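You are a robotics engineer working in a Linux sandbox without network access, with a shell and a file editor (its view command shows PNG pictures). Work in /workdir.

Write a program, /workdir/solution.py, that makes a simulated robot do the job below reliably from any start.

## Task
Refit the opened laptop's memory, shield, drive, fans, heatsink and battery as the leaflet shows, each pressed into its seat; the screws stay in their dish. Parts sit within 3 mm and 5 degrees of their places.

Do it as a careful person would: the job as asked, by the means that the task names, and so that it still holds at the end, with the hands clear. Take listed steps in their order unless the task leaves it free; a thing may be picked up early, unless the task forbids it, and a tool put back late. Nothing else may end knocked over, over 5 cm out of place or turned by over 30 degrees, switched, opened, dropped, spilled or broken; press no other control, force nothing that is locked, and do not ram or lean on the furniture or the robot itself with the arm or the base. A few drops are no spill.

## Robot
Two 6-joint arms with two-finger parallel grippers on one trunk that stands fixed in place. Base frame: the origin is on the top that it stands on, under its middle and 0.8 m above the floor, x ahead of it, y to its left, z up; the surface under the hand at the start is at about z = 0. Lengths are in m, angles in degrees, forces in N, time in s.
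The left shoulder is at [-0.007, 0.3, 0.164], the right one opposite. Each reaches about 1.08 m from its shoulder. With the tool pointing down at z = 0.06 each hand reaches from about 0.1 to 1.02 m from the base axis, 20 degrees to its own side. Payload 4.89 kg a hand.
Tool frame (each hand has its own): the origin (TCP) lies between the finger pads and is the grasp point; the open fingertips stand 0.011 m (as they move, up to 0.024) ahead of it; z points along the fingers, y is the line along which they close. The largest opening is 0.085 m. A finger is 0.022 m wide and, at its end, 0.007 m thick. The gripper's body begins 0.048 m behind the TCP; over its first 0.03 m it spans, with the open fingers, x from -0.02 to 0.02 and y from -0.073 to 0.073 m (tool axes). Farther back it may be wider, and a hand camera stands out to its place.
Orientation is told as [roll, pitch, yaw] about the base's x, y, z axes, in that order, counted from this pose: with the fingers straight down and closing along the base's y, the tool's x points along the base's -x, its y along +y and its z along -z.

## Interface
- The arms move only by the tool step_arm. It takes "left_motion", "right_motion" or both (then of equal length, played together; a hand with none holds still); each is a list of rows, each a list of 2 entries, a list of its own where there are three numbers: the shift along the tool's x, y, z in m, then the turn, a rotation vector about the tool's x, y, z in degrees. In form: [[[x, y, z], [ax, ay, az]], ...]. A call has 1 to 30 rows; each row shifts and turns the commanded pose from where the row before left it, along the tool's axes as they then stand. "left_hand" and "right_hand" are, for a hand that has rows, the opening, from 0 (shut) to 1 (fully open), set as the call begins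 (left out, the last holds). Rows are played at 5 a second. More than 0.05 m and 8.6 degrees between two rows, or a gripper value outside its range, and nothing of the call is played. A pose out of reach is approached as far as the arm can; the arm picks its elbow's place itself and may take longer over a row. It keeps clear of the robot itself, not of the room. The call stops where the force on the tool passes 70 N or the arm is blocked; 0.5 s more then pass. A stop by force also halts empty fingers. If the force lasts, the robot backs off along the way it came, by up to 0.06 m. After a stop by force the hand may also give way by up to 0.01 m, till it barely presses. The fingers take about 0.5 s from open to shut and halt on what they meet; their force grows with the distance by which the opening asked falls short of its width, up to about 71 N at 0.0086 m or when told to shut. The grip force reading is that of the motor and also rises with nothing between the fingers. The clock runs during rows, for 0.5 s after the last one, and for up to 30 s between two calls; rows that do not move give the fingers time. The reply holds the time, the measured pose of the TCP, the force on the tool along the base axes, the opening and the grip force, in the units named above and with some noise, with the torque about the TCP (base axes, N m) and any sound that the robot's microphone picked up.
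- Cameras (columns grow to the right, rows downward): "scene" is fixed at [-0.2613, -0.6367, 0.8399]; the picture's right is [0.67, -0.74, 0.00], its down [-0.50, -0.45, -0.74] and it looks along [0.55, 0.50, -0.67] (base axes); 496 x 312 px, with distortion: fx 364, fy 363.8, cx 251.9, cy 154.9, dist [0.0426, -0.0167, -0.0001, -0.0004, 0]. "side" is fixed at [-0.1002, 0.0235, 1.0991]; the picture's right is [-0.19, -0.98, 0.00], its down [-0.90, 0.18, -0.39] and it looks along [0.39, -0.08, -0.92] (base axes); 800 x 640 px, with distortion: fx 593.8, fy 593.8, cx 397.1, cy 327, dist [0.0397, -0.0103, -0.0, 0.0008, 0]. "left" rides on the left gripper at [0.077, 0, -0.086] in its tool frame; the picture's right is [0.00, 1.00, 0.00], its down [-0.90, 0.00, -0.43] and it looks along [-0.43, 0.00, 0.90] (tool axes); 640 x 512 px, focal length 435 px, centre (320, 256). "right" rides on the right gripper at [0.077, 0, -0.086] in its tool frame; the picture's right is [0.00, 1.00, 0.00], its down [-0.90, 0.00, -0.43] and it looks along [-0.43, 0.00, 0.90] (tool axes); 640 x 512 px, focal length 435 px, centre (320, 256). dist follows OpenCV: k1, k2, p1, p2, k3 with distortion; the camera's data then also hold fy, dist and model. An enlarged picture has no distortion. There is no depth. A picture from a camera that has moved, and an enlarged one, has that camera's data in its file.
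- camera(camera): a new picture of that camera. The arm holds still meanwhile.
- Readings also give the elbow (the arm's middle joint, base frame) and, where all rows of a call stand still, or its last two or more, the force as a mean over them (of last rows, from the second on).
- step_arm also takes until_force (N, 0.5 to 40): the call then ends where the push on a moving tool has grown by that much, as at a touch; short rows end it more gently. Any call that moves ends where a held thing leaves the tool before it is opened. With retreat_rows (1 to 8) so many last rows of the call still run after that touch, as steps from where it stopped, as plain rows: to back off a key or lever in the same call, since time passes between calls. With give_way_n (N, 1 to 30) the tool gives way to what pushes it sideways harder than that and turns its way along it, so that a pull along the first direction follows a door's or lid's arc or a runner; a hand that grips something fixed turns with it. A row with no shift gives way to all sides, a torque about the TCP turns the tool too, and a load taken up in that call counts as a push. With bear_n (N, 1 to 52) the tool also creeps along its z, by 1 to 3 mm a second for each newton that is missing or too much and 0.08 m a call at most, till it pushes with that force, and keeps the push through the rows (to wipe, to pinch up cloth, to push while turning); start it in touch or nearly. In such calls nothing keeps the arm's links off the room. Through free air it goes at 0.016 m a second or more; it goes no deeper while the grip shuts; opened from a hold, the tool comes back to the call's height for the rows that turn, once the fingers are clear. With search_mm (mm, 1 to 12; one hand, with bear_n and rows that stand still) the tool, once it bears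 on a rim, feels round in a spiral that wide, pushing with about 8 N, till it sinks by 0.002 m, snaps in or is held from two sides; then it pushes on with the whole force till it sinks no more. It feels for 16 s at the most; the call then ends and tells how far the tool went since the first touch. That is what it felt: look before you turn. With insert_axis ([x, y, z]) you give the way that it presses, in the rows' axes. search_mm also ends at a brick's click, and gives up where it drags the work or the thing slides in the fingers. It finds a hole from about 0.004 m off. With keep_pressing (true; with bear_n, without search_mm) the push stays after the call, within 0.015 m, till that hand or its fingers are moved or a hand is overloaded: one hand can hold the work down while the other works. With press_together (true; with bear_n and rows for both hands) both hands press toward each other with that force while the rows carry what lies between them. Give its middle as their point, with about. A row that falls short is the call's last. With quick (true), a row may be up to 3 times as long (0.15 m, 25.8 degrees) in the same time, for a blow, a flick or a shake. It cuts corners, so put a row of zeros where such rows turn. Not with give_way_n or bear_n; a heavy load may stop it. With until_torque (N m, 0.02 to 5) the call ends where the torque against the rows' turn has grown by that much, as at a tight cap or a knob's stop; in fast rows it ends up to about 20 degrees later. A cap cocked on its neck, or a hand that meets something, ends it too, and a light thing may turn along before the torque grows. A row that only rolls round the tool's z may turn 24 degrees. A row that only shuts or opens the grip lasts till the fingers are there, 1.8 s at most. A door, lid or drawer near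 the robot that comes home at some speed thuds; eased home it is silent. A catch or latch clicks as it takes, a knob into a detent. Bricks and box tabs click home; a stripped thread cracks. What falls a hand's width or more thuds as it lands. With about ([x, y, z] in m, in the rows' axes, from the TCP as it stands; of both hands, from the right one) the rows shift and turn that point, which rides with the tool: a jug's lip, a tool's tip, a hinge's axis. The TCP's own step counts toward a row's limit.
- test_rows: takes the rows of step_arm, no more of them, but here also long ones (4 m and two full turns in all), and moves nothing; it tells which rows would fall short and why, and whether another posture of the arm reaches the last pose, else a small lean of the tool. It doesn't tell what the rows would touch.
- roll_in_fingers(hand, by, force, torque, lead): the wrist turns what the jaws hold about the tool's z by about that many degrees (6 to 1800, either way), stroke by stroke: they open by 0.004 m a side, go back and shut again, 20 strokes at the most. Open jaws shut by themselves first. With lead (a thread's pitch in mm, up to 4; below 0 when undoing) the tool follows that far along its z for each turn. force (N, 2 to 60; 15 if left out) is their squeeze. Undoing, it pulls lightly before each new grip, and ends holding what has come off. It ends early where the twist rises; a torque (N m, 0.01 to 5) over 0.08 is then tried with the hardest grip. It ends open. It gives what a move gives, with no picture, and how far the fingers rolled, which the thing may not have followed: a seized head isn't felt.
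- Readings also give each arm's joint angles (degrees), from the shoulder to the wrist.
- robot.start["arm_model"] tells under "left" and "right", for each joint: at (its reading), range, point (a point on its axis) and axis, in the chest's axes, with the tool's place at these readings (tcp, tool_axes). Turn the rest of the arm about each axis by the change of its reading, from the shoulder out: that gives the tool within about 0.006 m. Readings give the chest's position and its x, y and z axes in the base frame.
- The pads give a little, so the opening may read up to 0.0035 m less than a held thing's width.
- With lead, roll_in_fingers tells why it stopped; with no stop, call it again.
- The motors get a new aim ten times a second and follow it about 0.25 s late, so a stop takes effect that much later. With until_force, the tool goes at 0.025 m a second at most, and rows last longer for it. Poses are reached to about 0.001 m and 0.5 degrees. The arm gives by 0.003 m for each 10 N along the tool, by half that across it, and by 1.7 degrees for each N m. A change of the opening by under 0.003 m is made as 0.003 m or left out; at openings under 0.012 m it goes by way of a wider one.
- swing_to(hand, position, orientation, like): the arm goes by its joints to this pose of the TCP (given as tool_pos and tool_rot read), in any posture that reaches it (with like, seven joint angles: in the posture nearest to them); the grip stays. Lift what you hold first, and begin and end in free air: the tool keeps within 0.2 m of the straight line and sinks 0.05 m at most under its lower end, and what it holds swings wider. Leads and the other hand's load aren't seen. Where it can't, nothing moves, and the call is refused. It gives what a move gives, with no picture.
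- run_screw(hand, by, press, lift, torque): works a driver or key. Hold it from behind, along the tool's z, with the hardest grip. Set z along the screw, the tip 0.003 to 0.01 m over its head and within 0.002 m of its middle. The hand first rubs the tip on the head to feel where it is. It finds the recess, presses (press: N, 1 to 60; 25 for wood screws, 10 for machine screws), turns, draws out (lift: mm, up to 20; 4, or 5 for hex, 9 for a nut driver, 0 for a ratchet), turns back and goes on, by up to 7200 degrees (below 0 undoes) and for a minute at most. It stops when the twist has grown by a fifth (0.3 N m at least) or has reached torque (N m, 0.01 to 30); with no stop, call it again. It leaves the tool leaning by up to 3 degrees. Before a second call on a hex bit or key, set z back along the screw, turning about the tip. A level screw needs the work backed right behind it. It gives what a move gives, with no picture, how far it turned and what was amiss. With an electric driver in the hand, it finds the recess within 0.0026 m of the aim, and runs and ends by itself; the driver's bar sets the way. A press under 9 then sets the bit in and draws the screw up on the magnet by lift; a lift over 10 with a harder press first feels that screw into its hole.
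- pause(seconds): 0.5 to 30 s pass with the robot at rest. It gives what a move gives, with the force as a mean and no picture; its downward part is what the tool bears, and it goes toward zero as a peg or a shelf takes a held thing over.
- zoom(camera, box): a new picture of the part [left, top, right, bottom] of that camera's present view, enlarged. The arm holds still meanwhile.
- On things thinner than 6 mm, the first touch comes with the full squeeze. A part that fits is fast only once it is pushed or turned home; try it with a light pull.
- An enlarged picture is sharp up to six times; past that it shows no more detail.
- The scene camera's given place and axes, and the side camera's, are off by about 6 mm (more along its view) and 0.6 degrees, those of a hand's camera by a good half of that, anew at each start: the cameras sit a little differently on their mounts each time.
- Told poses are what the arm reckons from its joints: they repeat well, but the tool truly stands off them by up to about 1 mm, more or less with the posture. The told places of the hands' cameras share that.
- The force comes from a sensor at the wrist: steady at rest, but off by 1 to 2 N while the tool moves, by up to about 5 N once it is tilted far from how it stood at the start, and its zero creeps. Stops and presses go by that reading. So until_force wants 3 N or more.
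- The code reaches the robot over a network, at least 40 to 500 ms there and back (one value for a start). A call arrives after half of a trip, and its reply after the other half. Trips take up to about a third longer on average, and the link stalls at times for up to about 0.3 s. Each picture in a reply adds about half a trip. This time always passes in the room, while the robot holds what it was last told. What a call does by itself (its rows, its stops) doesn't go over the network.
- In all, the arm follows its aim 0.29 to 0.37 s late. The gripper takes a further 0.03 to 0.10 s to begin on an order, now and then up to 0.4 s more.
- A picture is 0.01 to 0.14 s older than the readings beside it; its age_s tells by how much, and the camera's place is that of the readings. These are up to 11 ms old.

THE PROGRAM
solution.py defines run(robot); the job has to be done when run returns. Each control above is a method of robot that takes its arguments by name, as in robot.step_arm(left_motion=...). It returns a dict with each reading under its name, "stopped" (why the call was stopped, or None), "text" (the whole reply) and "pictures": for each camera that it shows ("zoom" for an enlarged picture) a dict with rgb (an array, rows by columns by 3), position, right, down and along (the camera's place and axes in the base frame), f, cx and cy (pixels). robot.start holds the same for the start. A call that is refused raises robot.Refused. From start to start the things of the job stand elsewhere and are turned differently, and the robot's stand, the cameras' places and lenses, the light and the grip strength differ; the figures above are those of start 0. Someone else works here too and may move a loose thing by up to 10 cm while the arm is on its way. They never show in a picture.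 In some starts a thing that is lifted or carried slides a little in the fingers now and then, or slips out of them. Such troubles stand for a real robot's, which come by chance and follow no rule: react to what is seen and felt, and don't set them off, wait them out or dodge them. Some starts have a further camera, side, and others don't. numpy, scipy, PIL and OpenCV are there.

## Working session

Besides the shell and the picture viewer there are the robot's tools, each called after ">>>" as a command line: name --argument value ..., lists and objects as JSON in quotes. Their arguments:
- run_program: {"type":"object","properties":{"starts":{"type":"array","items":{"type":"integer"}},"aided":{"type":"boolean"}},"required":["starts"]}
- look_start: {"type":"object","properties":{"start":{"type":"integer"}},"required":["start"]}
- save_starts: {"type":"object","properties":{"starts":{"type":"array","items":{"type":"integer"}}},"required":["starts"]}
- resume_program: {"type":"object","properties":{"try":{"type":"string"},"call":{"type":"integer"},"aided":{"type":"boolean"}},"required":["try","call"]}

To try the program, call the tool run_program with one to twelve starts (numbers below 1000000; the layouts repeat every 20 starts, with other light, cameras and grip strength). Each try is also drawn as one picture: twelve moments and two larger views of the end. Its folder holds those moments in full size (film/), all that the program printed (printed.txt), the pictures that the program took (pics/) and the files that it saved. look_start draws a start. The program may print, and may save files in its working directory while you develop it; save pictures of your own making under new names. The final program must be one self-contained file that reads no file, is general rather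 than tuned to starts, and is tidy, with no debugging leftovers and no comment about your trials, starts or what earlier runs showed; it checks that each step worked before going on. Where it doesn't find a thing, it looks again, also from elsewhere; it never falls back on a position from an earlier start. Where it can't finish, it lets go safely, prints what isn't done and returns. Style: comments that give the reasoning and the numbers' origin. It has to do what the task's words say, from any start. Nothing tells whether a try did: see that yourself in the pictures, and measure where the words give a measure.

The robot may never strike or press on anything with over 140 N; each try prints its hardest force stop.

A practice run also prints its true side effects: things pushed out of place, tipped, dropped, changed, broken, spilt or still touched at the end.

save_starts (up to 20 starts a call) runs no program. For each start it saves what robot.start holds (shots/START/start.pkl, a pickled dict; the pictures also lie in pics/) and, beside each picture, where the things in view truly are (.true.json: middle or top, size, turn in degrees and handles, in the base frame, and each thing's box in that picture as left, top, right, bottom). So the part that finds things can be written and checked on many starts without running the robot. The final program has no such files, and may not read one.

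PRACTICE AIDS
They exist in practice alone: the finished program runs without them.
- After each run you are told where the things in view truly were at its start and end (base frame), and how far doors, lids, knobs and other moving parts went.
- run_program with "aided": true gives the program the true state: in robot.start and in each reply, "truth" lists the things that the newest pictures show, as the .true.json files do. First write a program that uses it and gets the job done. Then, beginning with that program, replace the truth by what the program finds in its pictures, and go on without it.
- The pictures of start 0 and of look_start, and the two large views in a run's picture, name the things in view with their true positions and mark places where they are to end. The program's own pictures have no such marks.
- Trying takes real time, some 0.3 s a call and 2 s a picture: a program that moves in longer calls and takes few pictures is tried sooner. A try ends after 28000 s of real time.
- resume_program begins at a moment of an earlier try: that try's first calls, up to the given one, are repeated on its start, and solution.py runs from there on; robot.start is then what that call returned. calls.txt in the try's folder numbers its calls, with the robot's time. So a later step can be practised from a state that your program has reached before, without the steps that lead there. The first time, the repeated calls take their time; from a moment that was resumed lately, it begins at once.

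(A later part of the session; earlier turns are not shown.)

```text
truly, at the start (base frame, m): memory module middle [0.228, 0.127, 0.016], turned -91.0 degrees; memory shield middle [0.163, 0.129, 0.013], turned -91.0 degrees; teal ssd middle [0.194, 0.033, 0.016], turned -1.0 degrees; brown cooling fan middle [0.189, 0.325, 0.018], turned -91.0 degrees; black cooling fan middle [0.19, 0.235, 0.018], turned -91.0 degrees; heatsink middle [0.337, 0.186, 0.016], turned -91.0 degrees; laptop battery middle [0.474, -0.43, 0.005], turned -90.0 degrees; bit magnetiser middle [0.435, -0.021, 0.01], turned -90.0 degrees; laptop leaflet middle [0.585, -0.05, 0.133], turned -90.0 degrees; keyboard ribbon cable middle [0.338, -0.314, 0.009], turned to -0.0 degrees (shut 0.0, open 50.0); red screwdriver middle [0.33, -0.062, 0.007], turned 98.0 degrees; sensor ribbon cable middle [0.327, -0.35, 0.01], turned to -0.0 degrees (shut 0.0, open 50.0); backlight ribbon cable middle [0.326, -0.339, 0.01], turned to -0.0 degrees (shut 0.0, open 50.0); red antenna lead middle [0.362, -0.503, 0.045], turned to 150.0 degrees (shut 0.0, open 150.0); usb board ribbon cable middle [0.331, -0.38, 0.009], turned to -0.0 degrees (shut 0.0, open 50.0); touchpad ribbon cable middle [0.338, -0.276, 0.009], turned to -0.0 degrees (shut 0.0, open 50.0)
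truly, at the end (base frame, m): memory module middle [0.227, -0.269, 0.012], turned -89.0 degrees; memory shield middle [0.225, -0.269, 0.012], turned -90.0 degrees; teal ssd middle [0.189, -0.303, 0.012], turned -90.0 degrees; brown cooling fan middle [0.272, -0.183, 0.011], turned -90.0 degrees; black cooling fan middle [0.274, -0.408, 0.011], turned -90.0 degrees; heatsink middle [0.262, -0.3, 0.012], turned -90.0 degrees; laptop battery middle [0.36, -0.302, 0.013], turned -91.0 degrees; keyboard ribbon cable middle [0.338, -0.314, 0.009], turned to 0.0 degrees (shut 0.0, open 50.0); touchpad ribbon cable middle [0.338, -0.277, 0.009], turned to -0.0 degrees (shut 0.0, open 50.0); keyboard connector latch middle [0.315, -0.314, 0.012], turned to -0.0 degrees (shut 0.0, open 90.0); backlight ribbon cable middle [0.327, -0.339, 0.01], turned to -0.0 degrees (shut 0.0, open 50.0); touchpad connector latch middle [0.315, -0.276, 0.012], turned to -0.0 degrees (shut 0.0, open 90.0); backlight connector latch middle [0.315, -0.339, 0.012], turned to -0.0 degrees (shut 0.0, open 90.0); sensor ribbon cable middle [0.327, -0.35, 0.01], turned to -0.0 degrees (shut 0.0, open 50.0); sensor connector latch middle [0.315, -0.35, 0.012], turned to -0.0 degrees (shut 0.0, open 90.0); laptop lid middle [0.3, -0.3, 0.003], turned to -0.0 degrees (shut 0.0, open 135.0)
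truly, parts that move: keyboard ribbon cable turns from 0 (shut) to 50 (open) degrees: -0 at the start, -0 to -0 on the way, 0 at the end; sensor ribbon cable turns from 0 (shut) to 50 (open) degrees: -0 at the start, -0 to -0 on the way, -0 at the end; backlight ribbon cable turns from 0 (shut) to 50 (open) degrees: -0 at the start, -0 to -0 on the way, -0 at the end; red antenna lead turns from 0 (shut) to 150 (open) degrees: 150 at the start, 150 to 150 on the way, 150 at the end; usb board ribbon cable turns from 0 (shut) to 50 (open) degrees: -0 at the start, -0 to -0 on the way, -0 at the end; touchpad ribbon cable turns from 0 (shut) to 50 (open) degrees: -0 at the start, -0 to -0 on the way, -0 at the end; keyboard connector latch turns from 0 (shut) to 90 (open) degrees: -0 at the start, -0 to -0 on the way, -0 at the end; usb board connector latch turns from 0 (shut) to 90 (open) degrees: -0 at the start, -0 to -0 on the way, -0 at the end
real 1468 s; 4 troubles; ssssspsss 7 seated

start 44: the program ran to its end; ended at 2713 s after 1188 calls; force stops 0; side effects: none; picture: runs/098_start44/film.png
truly, at the start (base frame, m): memory module middle [0.235, 0.12, 0.016], turned -90.0 degrees; memory shield middle [0.17, 0.12, 0.013], turned -90.0 degrees; teal ssd middle [0.203, 0.025, 0.016], turned 0.0 degrees; brown cooling fan middle [0.191, 0.317, 0.018], turned -90.0 degrees; black cooling fan middle [0.195, 0.227, 0.018], turned -90.0 degrees; heatsink middle [0.342, 0.181, 0.016], turned -90.0 degrees; laptop battery middle [0.474, -0.43, 0.005], turned -90.0 degrees; red antenna lead middle [0.362, -0.503, 0.045], turned to 150.0 degrees (shut 0.0, open 150.0); laptop leaflet middle [0.58, -0.044, 0.133], turned -90.0 degrees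; bit magnetiser middle [0.435, -0.021, 0.01], turned -90.0 degrees; red screwdriver middle [0.33, -0.062, 0.007], turned 98.0 degrees; usb board ribbon cable middle [0.331, -0.38, 0.009], turned to -0.0 degrees (shut 0.0, open 50.0); white antenna lead middle [0.271, -0.104, 0.005], turned to 0.0 degrees (shut 0.0, open 150.0); laptop parts rest middle [0.265, 0.175, 0.008], turned -90.0 degrees; sensor ribbon cable middle [0.327, -0.35, 0.01], turned to -0.0 degrees (shut 0.0, open 50.0); steel tweezers middle [0.323, -0.537, 0.005], turned -90.0 degrees
truly, at the end (base frame, m): memory module middle [0.226, -0.269, 0.012], turned -90.0 degrees; memory shield middle [0.224, -0.269, 0.012], turned -90.0 degrees; teal ssd middle [0.188, -0.303, 0.012], turned -90.0 degrees; brown cooling fan middle [0.271, -0.182, 0.011], turned -90.0 degrees; black cooling fan middle [0.274, -0.407, 0.011], turned -92.0 degrees; heatsink middle [0.262, -0.3, 0.012], turned -90.0 degrees; laptop battery middle [0.359, -0.302, 0.013], turned -91.0 degrees; keyboard ribbon cable middle [0.338, -0.314, 0.009], turned to -0.0 degrees (shut 0.0, open 50.0); touchpad ribbon cable middle [0.337, -0.276, 0.009], turned to -0.0 degrees (shut 0.0, open 50.0); keyboard connector latch middle [0.314, -0.314, 0.012], turned to -0.0 degrees (shut 0.0, open 90.0); backlight ribbon cable middle [0.326, -0.339, 0.01], turned to -0.0 degrees (shut 0.0, open 50.0); touchpad connector latch middle [0.314, -0.276, 0.012], turned to -0.0 degrees (shut 0.0, open 90.0); backlight connector latch middle [0.315, -0.339, 0.012], turned to -0.0 degrees (shut 0.0, open 90.0); sensor ribbon cable middle [0.327, -0.35, 0.01], turned to -0.0 degrees (shut 0.0, open 50.0); sensor connector latch middle [0.315,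 -0.35, 0.012], turned to -0.0 degrees (shut 0.0, open 90.0); laptop lid middle [0.299, -0.3, 0.003], turned to -0.0 degrees (shut 0.0, open 135.0)
truly, parts that move: red antenna lead turns from 0 (shut) to 150 (open) degrees: 150 at the start, 150 to 150 on the way, 150 at the end; usb board ribbon cable turns from 0 (shut) to 50 (open) degrees: -0 at the start, -0 to -0 on the way, -0 at the end; white antenna lead turns from 0 (shut) to 150 (open) degrees: 0 at the start, 0 to 0 on the way, 0 at the end; sensor ribbon cable turns from 0 (shut) to 50 (open) degrees: -0 at the start, -0 to -0 on the way, -0 at the end; right fan wheel turns from 0 (shut) to 360 (open) degrees: -0 at the start, -0.5 to 0.2 on the way, -0.4 at the end; backlight ribbon cable turns from 0 (shut) to 50 (open) degrees: -0 at the start, -0 to -0 on the way, -0 at the end; audio board connector latch turns from 0 (shut) to 90 (open) degrees: -0 at the start, -0 to -0 on the way, -0 at the end; audio board ribbon cable turns from 0 (shut) to 50 (open) degrees: -0 at the start, -0 to -0 on the way, -0 at the end
real 3464 s; 8 troubles; ssssspsppssspsppsspspsppsspspspspspspsppsspsppsspspss 7 seated

start 45: the program ran to its end; ended at 863 s after 497 calls; force stops 0; side effects: none; picture: runs/098_start45/film.png
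truly, at the start (base frame, m): memory module middle [0.235, 0.12, 0.016], turned -90.0 degrees; memory shield middle [0.17, 0.12, 0.013], turned -90.0 degrees; teal ssd middle [0.203, 0.025, 0.016], turned 0.0 degrees; brown cooling fan middle [0.191, 0.317, 0.018], turned -90.0 degrees; black cooling fan middle [0.195, 0.227, 0.018], turned -90.0 degrees; heatsink middle [0.342, 0.181, 0.016], turned -90.0 degrees; laptop battery middle [0.474, -0.43, 0.005], turned -90.0 degrees; bit magnetiser middle [0.435, -0.021, 0.01], turned -90.0 degrees; touchpad ribbon cable middle [0.338, -0.276, 0.009], turned to -0.0 degrees (shut 0.0, open 50.0); laptop leaflet middle [0.581, -0.044, 0.133], turned -89.0 degrees; touchpad connector latch middle [0.314, -0.276, 0.012], turned to -0.0 degrees (shut 0.0, open 90.0); keyboard ribbon cable middle [0.338, -0.314, 0.009], turned to -0.0 degrees (shut 0.0, open 50.0); audio board ribbon cable middle [0.325, -0.217, 0.01], turned to -0.0 degrees (shut 0.0, open 50.0); audio board connector latch middle [0.314, -0.218, 0.012], turned to -0.0 degrees (shut 0.0, open 90.0); keyboard connector latch middle [0.314, -0.314, 0.012], turned to -0.0 degrees (shut 0.0, open 90.0); red screwdriver middle [0.33, -0.062, 0.007], turned 98.0 degrees
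truly, at the end (base frame, m): memory module middle [0.226, -0.269, 0.012], turned -90.0 degrees; memory shield middle [0.224, -0.269, 0.012], turned -90.0 degrees; teal ssd middle [0.188, -0.303, 0.012], turned -90.0 degrees; brown cooling fan middle [0.271, -0.183, 0.011], turned -89.0 degrees; black cooling fan middle [0.273, -0.408, 0.011], turned -90.0 degrees; heatsink middle [0.261, -0.3, 0.012], turned -90.0 degrees; laptop battery middle [0.359, -0.302, 0.013], turned -90.0 degrees; keyboard ribbon cable middle [0.337, -0.314, 0.009], turned to 0.0 degrees (shut 0.0, open 50.0); touchpad ribbon cable middle [0.337, -0.276, 0.009], turned to 0.0 degrees (shut 0.0, open 50.0); keyboard connector latch middle [0.314, -0.314, 0.012], turned to -0.0 degrees (shut 0.0, open 90.0); backlight ribbon cable middle [0.326, -0.339, 0.01], turned to -0.0 degrees (shut 0.0, open 50.0); touchpad connector latch middle [0.314, -0.276, 0.012], turned to -0.0 degrees (shut 0.0, open 90.0); backlight connector latch middle [0.315, -0.339, 0.012], turned to -0.0 degrees (shut 0.0, open 90.0); sensor ribbon cable middle [0.326, -0.35, 0.01], turned to -0.0 degrees (shut 0.0, open 50.0); sensor connector latch middle [0.314, -0.35, 0.012], turned to -0.0 degrees (shut 0.0, open 90.0); laptop lid middle [0.299, -0.3, 0.003], turned to -0.0 degrees (shut 0.0, open 135.0)
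truly, parts that move: touchpad ribbon cable turns from 0 (shut) to 50 (open) degrees: -0 at the start, -0 to -0 on the way, 0 at the end; touchpad connector latch turns from 0 (shut) to 90 (open) degrees: -0 at the start, -0 to -0 on the way, -0 at the end; keyboard ribbon cable turns from 0 (shut) to 50 (open) degrees: -0 at the start, -0 to -0 on the way, 0 at the end; audio board ribbon cable turns from 0 (shut) to 50 (open) degrees: -0 at the start, -0 to -0 on the way, -0 at the end; audio board connector latch turns from 0 (shut) to 90 (open) degrees: -0 at the start, -0 to -0 on the way, -0 at the end; keyboard connector latch turns from 0 (shut) to 90 (open) degrees: -0 at the start, -0 to -0 on the way, -0 at the end; backlight ribbon cable turns from 0 (shut) to 50 (open) degrees: -0 at the start, -0 to -0 on the way, -0 at the end; backlight connector latch turns from 0 (shut) to 90 (open) degrees: -0 at the start, -0 to -0 on the way, -0 at the end
real 1299 s; 1 troubles; ssssspsss 7 seated

start 46: the program ran to its end; ended at 1018 s after 572 calls; force stops 0; side effects: none; picture: runs/098_start46/film.png
truly, at the start (base frame, m): memory module middle [0.235, 0.12, 0.016], turned -90.0 degrees; memory shield middle [0.17, 0.12, 0.013], turned -90.0 degrees; teal ssd middle [0.203, 0.025, 0.016], turned 0.0 degrees; brown cooling fan middle [0.191, 0.317, 0.018], turned -90.0 degrees; black cooling fan middle [0.195, 0.227, 0.018], turned -90.0 degrees; heatsink middle [0.342, 0.181, 0.016], turned -90.0 degrees; laptop battery middle [0.548, -0.434, 0.003], turned 95.0 degrees; touchpad ribbon cable middle [0.338, -0.276, 0.009], turned to -0.0 degrees (shut 0.0, open 50.0); audio board ribbon cable middle [0.325, -0.217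, 0.01], turned to -0.0 degrees (shut 0.0, open 50.0); touchpad connector latch middle [0.314, -0.276, 0.012], turned to -0.0 degrees (shut 0.0, open 90.0); audio board connector latch middle [0.314, -0.218, 0.012], turned to -0.0 degrees (shut 0.0, open 90.0); keyboard ribbon cable middle [0.338, -0.314, 0.009], turned to -0.0 degrees (shut 0.0, open 50.0); keyboard connector latch middle [0.314, -0.314, 0.012], turned to -0.0 degrees (shut 0.0, open 90.0); backlight ribbon cable middle [0.326, -0.339, 0.01], turned to -0.0 degrees (shut 0.0, open 50.0); backlight connector latch middle [0.315, -0.339, 0.012], turned to -0.0 degrees (shut 0.0, open 90.0); sensor ribbon cable middle [0.327, -0.35, 0.01], turned to -0.0 degrees (shut 0.0, open 50.0)
truly, at the end (base frame, m): memory module middle [0.225, -0.268, 0.012], turned -89.0 degrees; memory shield middle [0.223, -0.268, 0.012], turned -90.0 degrees; teal ssd middle [0.187, -0.302, 0.012], turned -90.0 degrees; brown cooling fan middle [0.27, -0.182, 0.011], turned -90.0 degrees; black cooling fan middle [0.272, -0.407, 0.011], turned -92.0 degrees; heatsink middle [0.26, -0.299, 0.012], turned -90.0 degrees; laptop battery middle [0.358, -0.302, 0.013], turned -91.0 degrees; keyboard ribbon cable middle [0.336, -0.314, 0.009], turned to 0.0 degrees (shut 0.0, open 50.0); touchpad ribbon cable middle [0.336, -0.276, 0.009], turned to 0.0 degrees (shut 0.0, open 50.0); keyboard connector latch middle [0.313, -0.313, 0.012], turned to -0.0 degrees (shut 0.0, open 90.0); touchpad connector latch middle [0.313, -0.276, 0.012], turned to -0.0 degrees (shut 0.0, open 90.0); backlight ribbon cable middle [0.324, -0.339, 0.01], turned to -0.0 degrees (shut 0.0, open 50.0); backlight connector latch middle [0.313, -0.339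, 0.012], turned to -0.0 degrees (shut 0.0, open 90.0); sensor ribbon cable middle [0.325, -0.35, 0.01], turned to -0.0 degrees (shut 0.0, open 50.0); sensor connector latch middle [0.313, -0.35, 0.012], turned to -0.0 degrees (shut 0.0, open 90.0); laptop lid middle [0.297, -0.3, 0.003], turned to -0.0 degrees (shut 0.0, open 135.0)
truly, parts that move: touchpad ribbon cable turns from 0 (shut) to 50 (open) degrees: -0 at the start, -0 to -0 on the way, 0 at the end; audio board ribbon cable turns from 0 (shut) to 50 (open) degrees: -0 at the start, -0 to -0 on the way, -0 at the end; touchpad connector latch turns from 0 (shut) to 90 (open) degrees: -0 at the start, -0 to -0 on the way, -0 at the end; audio board connector latch turns from 0 (shut) to 90 (open) degrees: -0 at the start, -0 to -0 on the way, -0 at the end; keyboard ribbon cable turns from 0 (shut) to 50 (open) degrees: -0 at the start, -0 to -0 on the way, 0 at the end; keyboard connector latch turns from 0 (shut) to 90 (open) degrees: -0 at the start, -0 to -0 on the way, -0 at the end; backlight ribbon cable turns from 0 (shut) to 50 (open) degrees: -0 at the start, -0 to -0 on the way, -0 at the end; backlight connector latch turns from 0 (shut) to 90 (open) degrees: -0 at the start, -0 to -0 on the way, -0 at the end
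real 1491 s; 1 troubles; ssssspsspss 7 seated

start 47: the program ran to its end; ended at 800 s after 473 calls; force stops 0; side effects: none; picture: runs/098_start47/film.png
truly, at the start (base frame, m): memory module middle [0.235, 0.12, 0.016], turned -90.0 degrees; memory shield middle [0.17, 0.12, 0.013], turned -90.0 degrees; teal ssd middle [0.203, 0.025, 0.016], turned 0.0 degrees; brown cooling fan middle [0.191, 0.317, 0.018], turned -90.0 degrees; black cooling fan middle [0.195, 0.227, 0.018], turned -90.0 degrees; heatsink middle [0.342, 0.181, 0.016], turned -90.0 degrees; laptop battery middle [0.474, -0.43, 0.005], turned -90.0 degrees; bit magnetiser middle [0.435, -0.021, 0.01], turned -90.0 degrees; laptop leaflet middle [0.585, -0.047, 0.133], turned -89.0 degrees; red screwdriver middle [0.33, -0.062, 0.007], turned 98.0 degrees; keyboard ribbon cable middle [0.338, -0.314, 0.009], turned to -0.0 degrees (shut 0.0, open 50.0); backlight ribbon cable middle [0.326, -0.339, 0.01], turned to -0.0 degrees (shut 0.0, open 50.0); laptop parts rest middle [0.265, 0.175, 0.008], turned -90.0 degrees; sensor ribbon cable middle [0.327, -0.35, 0.01], turned to -0.0 degrees (shut 0.0, open 50.0); touchpad ribbon cable middle [0.338, -0.276, 0.009], turned to -0.0 degrees (shut 0.0, open 50.0); white antenna lead middle [0.271, -0.104, 0.005], turned to 0.0 degrees (shut 0.0, open 150.0)
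truly, at the end (base frame, m): memory module middle [0.227, -0.269, 0.012], turned -89.0 degrees; memory shield middle [0.224, -0.269, 0.012], turned -89.0 degrees; teal ssd middle [0.189, -0.303, 0.012], turned -90.0 degrees; brown cooling fan middle [0.271, -0.182, 0.011], turned -90.0 degrees; black cooling fan middle [0.274, -0.408, 0.011], turned -90.0 degrees; heatsink middle [0.262, -0.3, 0.012], turned -90.0 degrees; laptop battery middle [0.359, -0.302, 0.013], turned -90.0 degrees; keyboard ribbon cable middle [0.338, -0.314, 0.009], turned to 0.0 degrees (shut 0.0, open 50.0); touchpad ribbon cable middle [0.338, -0.276, 0.009], turned to -0.0 degrees (shut 0.0, open 50.0); keyboard connector latch middle [0.315, -0.314, 0.012], turned to -0.0 degrees (shut 0.0, open 90.0); backlight ribbon cable middle [0.326, -0.339, 0.01], turned to -0.0 degrees (shut 0.0, open 50.0); touchpad connector latch middle [0.314, -0.276, 0.012], turned to -0.0 degrees (shut 0.0, open 90.0); backlight connector latch middle [0.315, -0.339, 0.012], turned to -0.0 degrees (shut 0.0, open 90.0); sensor ribbon cable middle [0.327, -0.35, 0.01], turned to -0.0 degrees (shut 0.0, open 50.0); sensor connector latch middle [0.315, -0.35, 0.012], turned to -0.0 degrees (shut 0.0, open 90.0); laptop lid middle [0.299, -0.3, 0.003], turned to -0.0 degrees (shut 0.0, open 135.0)
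truly, parts that move: keyboard ribbon cable turns from 0 (shut) to 50 (open) degrees: -0 at the start, -0 to -0 on the way, 0 at the end; backlight ribbon cable turns from 0 (shut) to 50 (open) degrees: -0 at the start, -0 to -0 on the way, -0 at the end; sensor ribbon cable turns from 0 (shut) to 50 (open) degrees: -0 at the start, -0 to -0 on the way, -0 at the end; touchpad ribbon cable turns from 0 (shut) to 50 (open) degrees: -0 at the start, -0 to -0 on the way, -0 at the end; white antenna lead turns from 0 (shut) to 150 (open) degrees: 0 at the start, 0 to 0 on the way, 0 at the end; right fan wheel turns from 0 (shut) to 360 (open) degrees: -0 at the start, -0 to 0.5 on the way, 0.3 at the end; red antenna lead turns from 0 (shut) to 150 (open) degrees: 150 at the start, 150 to 150 on the way, 150 at the end; usb board ribbon cable turns from 0 (shut) to 50 (open) degrees: -0 at the start, -0 to -0 on the way, -0 at the end
real 1187 s; 2 troubles; sssssss 7 seated

start 48: the program ran to its end; ended at 701 s after 372 calls; force stops 0; side effects: none; picture: runs/098_start48/film.png
truly, at the start (base frame, m): memory module middle [0.229, 0.121, 0.016], turned -90.0 degrees; memory shield middle [0.163, 0.122, 0.013], turned -90.0 degrees; teal ssd middle [0.196, 0.026, 0.016], turned 0.0 degrees; brown cooling fan middle [0.186, 0.319, 0.018], turned -90.0 degrees; black cooling fan middle [0.189, 0.228, 0.018], turned -90.0 degrees; heatsink middle [0.336, 0.181, 0.016], turned -90.0 degrees; laptop battery middle [0.474, -0.43, 0.005], turned -90.0 degrees; bit magnetiser middle [0.435, -0.021, 0.01], turned -90.0 degrees; laptop leaflet middle [0.585, -0.059, 0.133], turned -90.0 degrees; red screwdriver middle [0.33, -0.062,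 0.007], turned 98.0 degrees; laptop parts rest middle [0.259, 0.176, 0.008], turned -90.0 degrees; white antenna lead middle [0.271, -0.104, 0.005], turned to 0.0 degrees (shut 0.0, open 150.0); drive tester middle [0.59, -0.66, 0.012], turned -90.0 degrees; test button middle [0.584, -0.693, 0.026], slid to -0.0 (shut 0.0, open 0.002); nylon spudger middle [0.38, -0.634, 0.003], turned 87.0 degrees; right fan wheel middle [0.197, 0.221, 0.018], turned to -0.0 degrees (shut 0.0, open 360.0)
truly, at the end (base frame, m): memory module middle [0.227, -0.269, 0.012], turned -90.0 degrees; memory shield middle [0.163, 0.122, 0.013], turned -90.0 degrees; teal ssd middle [0.197, -0.292, 0.013], turned 90.0 degrees; brown cooling fan middle [0.186, 0.319, 0.018], turned -90.0 degrees; black cooling fan middle [0.189, 0.228, 0.018], turned -90.0 degrees; heatsink middle [0.336, 0.181, 0.016], turned -90.0 degrees; laptop battery middle [0.474, -0.43, 0.005], turned -90.0 degrees; blue precision screwdriver middle [0.152, -0.287, 0.011], turned 1.0 degrees; opened laptop middle [0.298, -0.3, 0.012], turned -90.0 degrees; laptop lid middle [0.299, -0.3, 0.003], turned to -0.0 degrees (shut 0.0, open 135.0); keyboard connector latch middle [0.315, -0.314, 0.012], turned to -0.0 degrees (shut 0.0, open 90.0); touchpad connector latch middle [0.314, -0.276, 0.012], turned to -0.0 degrees (shut 0.0, open 90.0); backlight ribbon cable middle [0.326, -0.339, 0.01], turned to -0.0 degrees (shut 0.0, open 50.0); audio board connector latch middle [0.313, -0.219, 0.012], turned to -0.0 degrees (shut 0.0, open 90.0); sensor ribbon cable middle [0.327, -0.35, 0.01], turned to -0.0 degrees (shut 0.0, open 50.0); keyboard ribbon cable middle [0.338, -0.314, 0.009], turned to 0.0 degrees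 (shut 0.0, open 50.0)
truly, parts that move: white antenna lead turns from 0 (shut) to 150 (open) degrees: 0 at the start, 0 to 0 on the way, 0 at the end; test button slides from 0 (shut) to 2 (open) mm: -0 at the start, -0 to -0 on the way, -0 at the end; right fan wheel turns from 0 (shut) to 360 (open) degrees: -0 at the start, -0 to -0 on the way, -0 at the end; usb board ribbon cable turns from 0 (shut) to 50 (open) degrees: -0 at the start, -0 to -0 on the way, -0 at the end; left fan wheel turns from 0 (shut) to 360 (open) degrees: 0 at the start, 0 to 0 on the way, 0 at the end; audio board ribbon cable turns from 0 (shut) to 50 (open) degrees: -0 at the start, -0 to -0 on the way, -0 at the end; keyboard connector latch turns from 0 (shut) to 90 (open) degrees: -0 at the start, -0 to -0 on the way, -0 at the end; keyboard ribbon cable turns from 0 (shut) to 50 (open) degrees: -0 at the start, -0 to -0 on the way, 0 at the end
real 886 s; 27 troubles; s 1 seated

start 49: the program ran to its end; ended at 1181 s after 613 calls; force stops 0; side effects: none; picture: runs/098_start49/film.png
truly, at the start (base frame, m): memory module middle [0.235, 0.12, 0.016], turned -90.0 degrees; memory shield middle [0.17, 0.12, 0.013], turned -90.0 degrees; teal ssd middle [0.203, 0.025, 0.016], turned 0.0 degrees; brown cooling fan middle [0.191, 0.317, 0.018], turned -90.0 degrees; black cooling fan middle [0.195, 0.227, 0.018], turned -90.0 degrees; heatsink middle [0.342, 0.181, 0.016], turned -90.0 degrees; laptop battery middle [0.474, -0.43, 0.005], turned -90.0 degrees; bit magnetiser middle [0.435, -0.021, 0.01], turned -90.0 degrees; laptop parts rest middle [0.265, 0.175, 0.008], turned -90.0 degrees; red screwdriver middle [0.33, -0.062, 0.007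], turned 98.0 degrees; laptop leaflet middle [0.581, -0.048, 0.133], turned -92.0 degrees; right fan wheel middle [0.203, 0.22, 0.018], turned to -0.0 degrees (shut 0.0, open 360.0); white antenna lead middle [0.271, -0.104, 0.005], turned to 0.0 degrees (shut 0.0, open 150.0); left fan wheel middle [0.203, 0.32, 0.018], turned to 0.0 degrees (shut 0.0, open 360.0); drive tester middle [0.59, -0.66, 0.012], turned -90.0 degrees; test button middle [0.584, -0.693, 0.026], slid to -0.0 (shut 0.0, open 0.002)
truly, at the end (base frame, m): memory module middle [0.227, -0.269, 0.012], turned -90.0 degrees; memory shield middle [0.224, -0.269, 0.012], turned -90.0 degrees; teal ssd middle [0.189, -0.303, 0.012], turned -90.0 degrees; brown cooling fan middle [0.271, -0.182, 0.011], turned -90.0 degrees; black cooling fan middle [0.274, -0.408, 0.011], turned -90.0 degrees; heatsink middle [0.262, -0.3, 0.012], turned -90.0 degrees; laptop battery middle [0.359, -0.302, 0.013], turned -90.0 degrees; keyboard ribbon cable middle [0.338, -0.314, 0.009], turned to 0.0 degrees (shut 0.0, open 50.0); touchpad ribbon cable middle [0.338, -0.276, 0.009], turned to -0.0 degrees (shut 0.0, open 50.0); keyboard connector latch middle [0.314, -0.314, 0.012], turned to -0.0 degrees (shut 0.0, open 90.0); backlight ribbon cable middle [0.326, -0.339, 0.01], turned to -0.0 degrees (shut 0.0, open 50.0); touchpad connector latch middle [0.314, -0.276, 0.012], turned to -0.0 degrees (shut 0.0, open 90.0); backlight connector latch middle [0.315, -0.339, 0.012], turned to -0.0 degrees (shut 0.0, open 90.0); sensor ribbon cable middle [0.327, -0.35, 0.01], turned to -0.0 degrees (shut 0.0, open 50.0); sensor connector latch middle [0.315, -0.35, 0.012], turned to -0.0 degrees (shut 0.0, open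 90.0); laptop lid middle [0.299, -0.3, 0.003], turned to -0.0 degrees (shut 0.0, open 135.0)
truly, parts that move: right fan wheel turns from 0 (shut) to 360 (open) degrees: -0 at the start, -0.1 to 0.4 on the way, 0.2 at the end; white antenna lead turns from 0 (shut) to 150 (open) degrees: 0 at the start, 0 to 0 on the way, 0 at the end; left fan wheel turns from 0 (shut) to 360 (open) degrees: 0 at the start, -0.2 to 0.4 on the way, -0 at the end; test button slides from 0 (shut) to 2 (open) mm: -0 at the start, -0 to -0 on the way, -0 at the end; tweezers leg turns from 0 (shut) to 3 (open) degrees: -0 at the start, -0 to -0 on the way, -0 at the end; audio board ribbon cable turns from 0 (shut) to 50 (open) degrees: -0 at the start, -0 to -0 on the way, -0 at the end; keyboard connector latch turns from 0 (shut) to 90 (open) degrees: -0 at the start, -0 to -0 on the way, -0 at the end; keyboard ribbon cable turns from 0 (shut) to 50 (open) degrees: -0 at the start, -0 to -0 on the way, 0 at the end
real 1666 s; 1 troubles; ssssspspspspspsss 7 seated

start 52: the program ran to its end; ended at 1049 s after 591 calls; force stops 0; side effects: none; picture: runs/098_start52/film.png
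truly, at the start (base frame, m): memory module middle [0.281, 0.48, 0.016], turned -89.0 degrees; memory shield middle [0.216, 0.479, 0.013], turned -89.0 degrees; teal ssd middle [0.251, 0.385, 0.016], turned 1.0 degrees; brown cooling fan middle [0.233, 0.677, 0.018], turned -89.0 degrees; black cooling fan middle [0.239, 0.586, 0.018], turned -89.0 degrees; heatsink middle [0.387, 0.543, 0.016], turned -89.0 degrees; laptop battery middle [0.524, -0.08, 0.005], turned -90.0 degrees; keyboard connector latch middle [0.365, 0.036, 0.012], turned to -0.0 degrees (shut 0.0, open 90.0); touchpad connector latch middle [0.364, 0.074, 0.012], turned to -0.0 degrees (shut 0.0, open 90.0); keyboard ribbon cable middle [0.388, 0.036, 0.009], turned to -0.0 degrees (shut 0.0, open 50.0); touchpad ribbon cable middle [0.388, 0.073, 0.009], turned to -0.0 degrees (shut 0.0, open 50.0); backlight ribbon cable middle [0.376, 0.011, 0.01], turned to -0.0 degrees (shut 0.0, open 50.0); sensor ribbon cable middle [0.377, 0.0, 0.01], turned to -0.0 degrees (shut 0.0, open 50.0); opened laptop middle [0.348, 0.05, 0.012], turned -90.0 degrees; audio board connector latch middle [0.364, 0.131, 0.012], turned to -0.0 degrees (shut 0.0, open 90.0); laptop lid middle [0.349, 0.05, 0.003], turned to -0.0 degrees (shut 0.0, open 135.0)
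truly, at the end (base frame, m): memory module middle [0.277, 0.081, 0.012], turned -90.0 degrees; memory shield middle [0.275, 0.081, 0.012], turned -90.0 degrees; teal ssd middle [0.239, 0.046, 0.012], turned -90.0 degrees; brown cooling fan middle [0.321, 0.168, 0.011], turned -91.0 degrees; black cooling fan middle [0.325, -0.058, 0.011], turned -91.0 degrees; heatsink middle [0.312, 0.05, 0.012], turned -90.0 degrees; laptop battery middle [0.41, 0.048, 0.013], turned -90.0 degrees; keyboard ribbon cable middle [0.388, 0.036, 0.009], turned to 0.0 degrees (shut 0.0, open 50.0); touchpad ribbon cable middle [0.388, 0.074, 0.009], turned to -0.0 degrees (shut 0.0, open 50.0); keyboard connector latch middle [0.365, 0.036, 0.012], turned to -0.0 degrees (shut 0.0, open 90.0); backlight ribbon cable middle [0.377, 0.011, 0.01], turned to -0.0 degrees (shut 0.0, open 50.0); touchpad connector latch middle [0.365, 0.074, 0.012], turned to -0.0 degrees (shut 0.0, open 90.0); backlight connector latch middle [0.366, 0.011, 0.012], turned to -0.0 degrees (shut 0.0, open 90.0); sensor ribbon cable middle [0.378, 0.0, 0.01], turned to -0.0 degrees (shut 0.0, open 50.0); sensor connector latch middle [0.366, 0.0, 0.012], turned to -0.0 degrees (shut 0.0, open 90.0); laptop lid middle [0.35, 0.05, 0.003], turned to -0.0 degrees (shut 0.0, open 135.0)
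truly, parts that move: keyboard connector latch turns from 0 (shut) to 90 (open) degrees: -0 at the start, -0 to -0 on the way, -0 at the end; touchpad connector latch turns from 0 (shut) to 90 (open) degrees: -0 at the start, -0 to -0 on the way, -0 at the end; keyboard ribbon cable turns from 0 (shut) to 50 (open) degrees: -0 at the start, -0 to -0 on the way, 0 at the end; touchpad ribbon cable turns from 0 (shut) to 50 (open) degrees: -0 at the start, -0 to -0 on the way, -0 at the end; backlight ribbon cable turns from 0 (shut) to 50 (open) degrees: -0 at the start, -0 to -0 on the way, -0 at the end; sensor ribbon cable turns from 0 (shut) to 50 (open) degrees: -0 at the start, -0 to -0 on the way, -0 at the end; audio board connector latch turns from 0 (shut) to 90 (open) degrees: -0 at the start, -0 to -0 on the way, -0 at the end; laptop lid turns from 0 (shut) to 135 (open) degrees: -0 at the start, -0 to -0 on the way, -0 at the end
real 1558 s; 1 troubles; ssssspspspsspss 7 seated

start 58: the program ran to its end; ended at 960 s after 574 calls; force stops 0; side effects: none; picture: runs/098_start58/film.png
truly, at the start (base frame, m): memory module middle [0.227, 0.735, 0.016], turned -92.0 degrees; memory shield middle [0.162, 0.738, 0.013], turned -92.0 degrees; teal ssd middle [0.191, 0.642, 0.016], turned -2.0 degrees; brown cooling fan middle [0.19, 0.934, 0.018], turned -92.0 degrees; black cooling fan middle [0.191, 0.843, 0.018], turned -92.0 degrees; heatsink middle [0.336, 0.792, 0.016], turned -92.0 degrees; laptop battery middle [0.474, 0.17, 0.005], turned -90.0 degrees; red antenna lead middle [0.363, 0.097, 0.045], turned to 150.0 degrees (shut 0.0, open 150.0); laptop parts rest middle [0.259, 0.789, 0.008], turned -92.0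 degrees; left fan wheel middle [0.202, 0.936, 0.018], turned to 0.0 degrees (shut 0.0, open 360.0); right fan wheel middle [0.198, 0.836, 0.018], turned to -0.0 degrees (shut 0.0, open 360.0); tweezers leg middle [0.313, 0.057, 0.004], turned to -0.0 degrees (shut 0.0, open 3.0); steel tweezers middle [0.323, 0.063, 0.005], turned -90.0 degrees; nylon spudger middle [0.38, -0.035, 0.003], turned 87.0 degrees; usb board ribbon cable middle [0.331, 0.22, 0.009], turned to -0.0 degrees (shut 0.0, open 50.0); usb board connector latch middle [0.314, 0.221, 0.012], turned to -0.0 degrees (shut 0.0, open 90.0)
truly, at the end (base frame, m): memory module middle [0.227, 0.331, 0.012], turned -89.0 degrees; memory shield middle [0.162, 0.738, 0.013], turned -92.0 degrees; teal ssd middle [0.189, 0.296, 0.015], turned -89.0 degrees; brown cooling fan middle [0.19, 0.934, 0.018], turned -92.0 degrees; black cooling fan middle [0.191, 0.843, 0.018], turned -92.0 degrees; heatsink middle [0.336, 0.792, 0.016], turned -92.0 degrees; laptop battery middle [0.474, 0.17, 0.005], turned -90.0 degrees; blue precision screwdriver middle [0.152, 0.313, 0.011], turned 1.0 degrees; opened laptop middle [0.298, 0.3, 0.012], turned -90.0 degrees; laptop lid middle [0.3, 0.3, 0.003], turned to -0.0 degrees (shut 0.0, open 135.0); keyboard connector latch middle [0.315, 0.286, 0.012], turned to -0.0 degrees (shut 0.0, open 90.0); keyboard ribbon cable middle [0.338, 0.286, 0.009], turned to -0.0 degrees (shut 0.0, open 50.0); touchpad ribbon cable middle [0.338, 0.324, 0.009], turned to 0.0 degrees (shut 0.0, open 50.0); usb board ribbon cable middle [0.331, 0.22, 0.009], turned to 0.0 degrees (shut 0.0, open 50.0); white antenna lead middle [0.272, 0.496, 0.005], turned to 0.0 degrees (shut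 0.0, open 150.0); red antenna lead middle [0.363, 0.097, 0.045], turned to 150.0 degrees (shut 0.0, open 150.0)
truly, parts that move: red antenna lead turns from 0 (shut) to 150 (open) degrees: 150 at the start, 150 to 150 on the way, 150 at the end; left fan wheel turns from 0 (shut) to 360 (open) degrees: 0 at the start, 0 to 0 on the way, 0 at the end; right fan wheel turns from 0 (shut) to 360 (open) degrees: -0 at the start, -0 to -0 on the way, -0 at the end; tweezers leg turns from 0 (shut) to 3 (open) degrees: -0 at the start, -0 to -0 on the way, -0 at the end; usb board ribbon cable turns from 0 (shut) to 50 (open) degrees: -0 at the start, -0 to -0 on the way, 0 at the end; usb board connector latch turns from 0 (shut) to 90 (open) degrees: -0 at the start, -0 to -0 on the way, -0 at the end; syringe plunger slides from 0 (shut) to 30 (open) mm: 0 at the start, 0 to 0 on the way, 0 at the end; spray pump head slides from 0 (shut) to 6 (open) mm: -0 at the start, -0 to -0 on the way, -0 at the end
real 1315 s; 3 troubles; s 1 seated
```

```bash
cd /workdir; python3 ev.py 98 120 | grep -v " ok \[[0-9-]*\] g0 p*$" ; for d in runs/098_*; do echo $d; grep -h "HSTATE" $d/log.txt | sed -E 's/ +[0-9.]+ HSTATE//' | cut -c1-170; done
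```

```text
098_start40
  drive ok [67-226] g0 p s p s p s p g0!room p
  ... !!!!! All parts are refitted.
098_start41
  black ok [267-341] g0!between g1 p
  heatsink ok [341-481] g0 SH pp SH SH pp
  ... !!!!! All parts are refitted.
098_start42
  drive ok [91-273] g0!room N g0!room N g0!between N!under N g0 p
  heatsink ok [498-688] g0 SH pp SH SH pp SH pp
  ... !!!!! All parts are refitted.
098_start43
  drive ok [69-180] g0!between g0!room g1 p s p
  heatsink ok [359-516] g0 pp SH SH SH pp
  battery ok [516-590] g0!moved g1 p
  ... !!!!! All parts are refitted.
098_start44
  drive ok [64-140] g0 p s p
  heatsink ok [317-1038] g0 pppppp SH SH ppppppppppppppp SH!room pppppppppppp SH!room pppppppppppp SH!room ppp
  battery ok [1038-1188] g0!between g0!room g1!room g2!room g3 s p
  ... !!!!! All parts are refitted.
098_start45
  heatsink ok [310-416] g0 SH ppp
  ... !!!!! All parts are refitted.
098_start46
  heatsink ok [335-501] g0 pp SH SH SH ppppp
  ... !!!!! All parts are refitted.
098_start47
  heatsink ok [321-401] g0!between g1 pp
  ... !!!!! All parts are refitted.
098_start48
  ... g0 !between g0 !room g1 !room g2 g0 !room g1 !short g2 !room g3 !short g4 !short N g0 !room g1 !short g2 !room s g3 !short g4 !room N g0 !room g1 !room !short !short !short !short !short !short !short
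098_start49
  heatsink ok [300-537] g0 ppppppp SH SH SH ppppp
  ... !!!!! All parts are refitted.
098_start52
  drive ok [77-168] g0 s p
  heatsink ok [338-539] g0 ppppp SH SH SH ppppp
  ... !!!!! All parts are refitted.
098_start58
  ... g0 p s p s p s p g0 !room p s p s p s p g1 p s p s p s p g0 !room p s p s p !, black fan, heatsink, battery
runs/098_start40
453 [y-0.39 Lx-0.1 z3.4 Rx-0.2 z0.4 p0.1] loose 1 
486 [y0.03 Lx-0.2 z0.3 Rx0.2 z-0.8 p-0.1] loose 0 s
runs/098_start41
378 [y0.90 Lx-1.6 z2.5 Rx-0.3 z5.0 p-0.0] loose 1 
398 [y0.21 Lx-0.8 z2.8 Rx0.2 z0.5 p0.5] loose 1 
420 [y0.50 Lx-0.7 z1.8 Rx0.6 z4.2 p1.2] loose 1 
438 [y0.33 Lx-1.1 z2.8 Rx0.7 z4.4 p0.9] loose 1 
455 [y0.30 Lx0.3 z2.0 Rx-0.6 z0.3 p0.4] loose 2 p
481 [y0.07 Lx-1.0 z2.9 Rx0.1 z-0.8 p0.0] loose 0 pss
runs/098_start42
533 [y-0.84 Lx1.0 z6.0 Rx-1.1 z4.2 p-1.4] loose 1 
550 [y-0.12 Lx-0.0 z4.3 Rx-0.6 z0.5 p-0.6] loose 1 
579 [y-0.60 Lx0.4 z2.3 Rx-0.8 z0.6 p0.4] loose 1 
599 [y0.84 Lx0.7 z0.9 Rx0.2 z5.2 p0.3] loose 1 
615 [y0.30 Lx0.4 z1.3 Rx-1.6 z4.9 p-0.5] loose 1 
640 [y0.40 Lx0.5 z1.1 Rx-1.7 z5.0 p-0.5] loose 1 
659 [y0.27 Lx0.4 z1.1 Rx-0.5 z5.0 p-0.7] loose 1 
688 [y0.04 Lx0.4 z0.0 Rx-0.4 z-0.5 p-0.1] loose 0 s
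runs/098_start43
403 [y-0.41 Lx-0.4 z3.9 Rx-0.2 z0.4 p-0.1] loose 1 
432 [y-0.43 Lx-0.7 z1.8 Rx-2.5 z4.8 p-0.8] loose 1 ps
451 [y-0.62 Lx-0.5 z1.9 Rx-1.6 z4.8 p-0.6] loose 1 ps
470 [y-0.59 Lx-1.2 z4.1 Rx-1.2 z4.8 p-0.8] loose 1 ps
489 [y-0.11 Lx-0.6 z3.4 Rx-0.1 z0.4 p0.1] loose 1 ps
516 [y0.06 Lx-1.0 z2.8 Rx0.2 z-1.1 p0.0] loose 0 pss
runs/098_start44
360 [y-0.39 Lx0.1 z3.6 Rx-0.3 z0.4 p0.1] loose 2 p
427 [y-0.60 Lx-0.5 z4.4 Rx-0.5 z0.5 p0.0] loose 1 ps
447 [y0.26 Lx-0.1 z3.0 Rx-0.1 z5.0 p0.1] loose 2 psp
467 [y-0.26 Lx-0.8 z3.6 Rx-0.0 z0.5 p0.2] loose 2 psp
646 [y-0.51 Lx-0.3 z-0.3 Rx-0.2 z-0.9 p0.0] loose 1 psppssspsppsspsp
658 [y-0.55 Lx-0.2 z-0.2 Rx-0.1 z-1.0 p0.2] loose 1 psppssspsppsspsp
820 [y-0.38 Lx0.0 z-0.1 Rx-0.1 z-1.0 p-0.0] loose 1 psppssspsppsspspsppsspspspsp
832 [y-0.41 Lx0.1 z-0.0 Rx-0.1 z-1.0 p0.1] loose 1 psppssspsppsspspsppsspspspsp
987 [y-0.47 Lx-0.1 z0.1 Rx-0.4 z-1.0 p-0.0] loose 1 psppssspsppsspspsppsspspspspspspsppsspspps
1002 [y-0.39 Lx-0.1 z-0.0 Rx-0.3 z-1.0 p0.1] loose 1 psppssspsppsspspsppsspspspspspspsppsspspps
1038 [y-0.05 Lx0.2 z0.2 Rx-0.1 z-0.9 p0.1] loose 0 psppssspsppsspspsppsspspspspspspsppsspsppsspsps
runs/098_start45
361 [y-0.10 Lx0.3 z4.5 Rx-1.3 z4.5 p-1.5] loose 1 
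380 [y-0.46 Lx-1.2 z4.0 Rx0.5 z0.8 p0.3] loose 2 p
416 [y-0.10 Lx-1.3 z2.3 Rx0.7 z-1.2 p0.1] loose 0 pss
runs/098_start46
370 [y-0.20 Lx0.1 z4.3 Rx-0.5 z0.7 p-0.5] loose 1 
396 [y-0.63 Lx0.1 z2.5 Rx-0.9 z0.7 p-0.0] loose 1 
416 [y0.14 Lx-0.5 z1.2 Rx2.3 z5.6 p0.2] loose 1 
432 [y0.31 Lx-0.0 z1.8 Rx-0.8 z5.3 p-0.9] loose 2 p
451 [y0.04 Lx-0.0 z1.8 Rx-0.9 z0.8 p0.0] loose 2 p
501 [y0.16 Lx-0.5 z2.4 Rx-0.0 z-0.6 p-0.0] loose 0 pssps
runs/098_start47
373 [y-0.38 Lx-0.8 z4.2 Rx0.3 z0.4 p-0.2] loose 1 
401 [y-0.02 Lx-0.3 z0.4 Rx0.3 z-0.8 p-0.2] loose 0 s
runs/098_start48
runs/098_start49
335 [y-0.44 Lx0.1 z4.1 Rx-0.2 z-0.1 p0.2] loose 2 p
412 [y-0.57 Lx-0.7 z4.3 Rx-0.5 z0.0 p0.3] loose 1 pspsps
430 [y0.13 Lx0.0 z2.4 Rx0.7 z4.6 p0.5] loose 2 pspspsp
449 [y-0.09 Lx0.4 z1.7 Rx-1.0 z4.2 p-0.4] loose 2 pspspsp
465 [y0.03 Lx0.4 z1.7 Rx-1.2 z4.4 p-0.1] loose 2 pspspsp
537 [y0.09 Lx-0.5 z2.8 Rx-0.2 z-1.0 p0.3] loose 0 pspspspspss
runs/098_start52
373 [y-0.09 Lx0.5 z4.6 Rx-0.5 z0.4 p-0.6] loose 1 
425 [y-0.74 Lx-0.4 z4.4 Rx-0.5 z0.5 p0.1] loose 1 psps
445 [y0.23 Lx0.1 z2.8 Rx1.0 z4.9 p0.4] loose 1 psps
462 [y0.26 Lx0.3 z1.7 Rx-1.2 z4.8 p-0.6] loose 2 pspsp
479 [y0.12 Lx0.2 z2.5 Rx-1.1 z4.2 p0.0] loose 2 pspsp
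539 [y0.03 Lx0.4 z0.2 Rx-0.3 z-0.6 p0.1] loose 0 pspspssps
runs/098_start58
```

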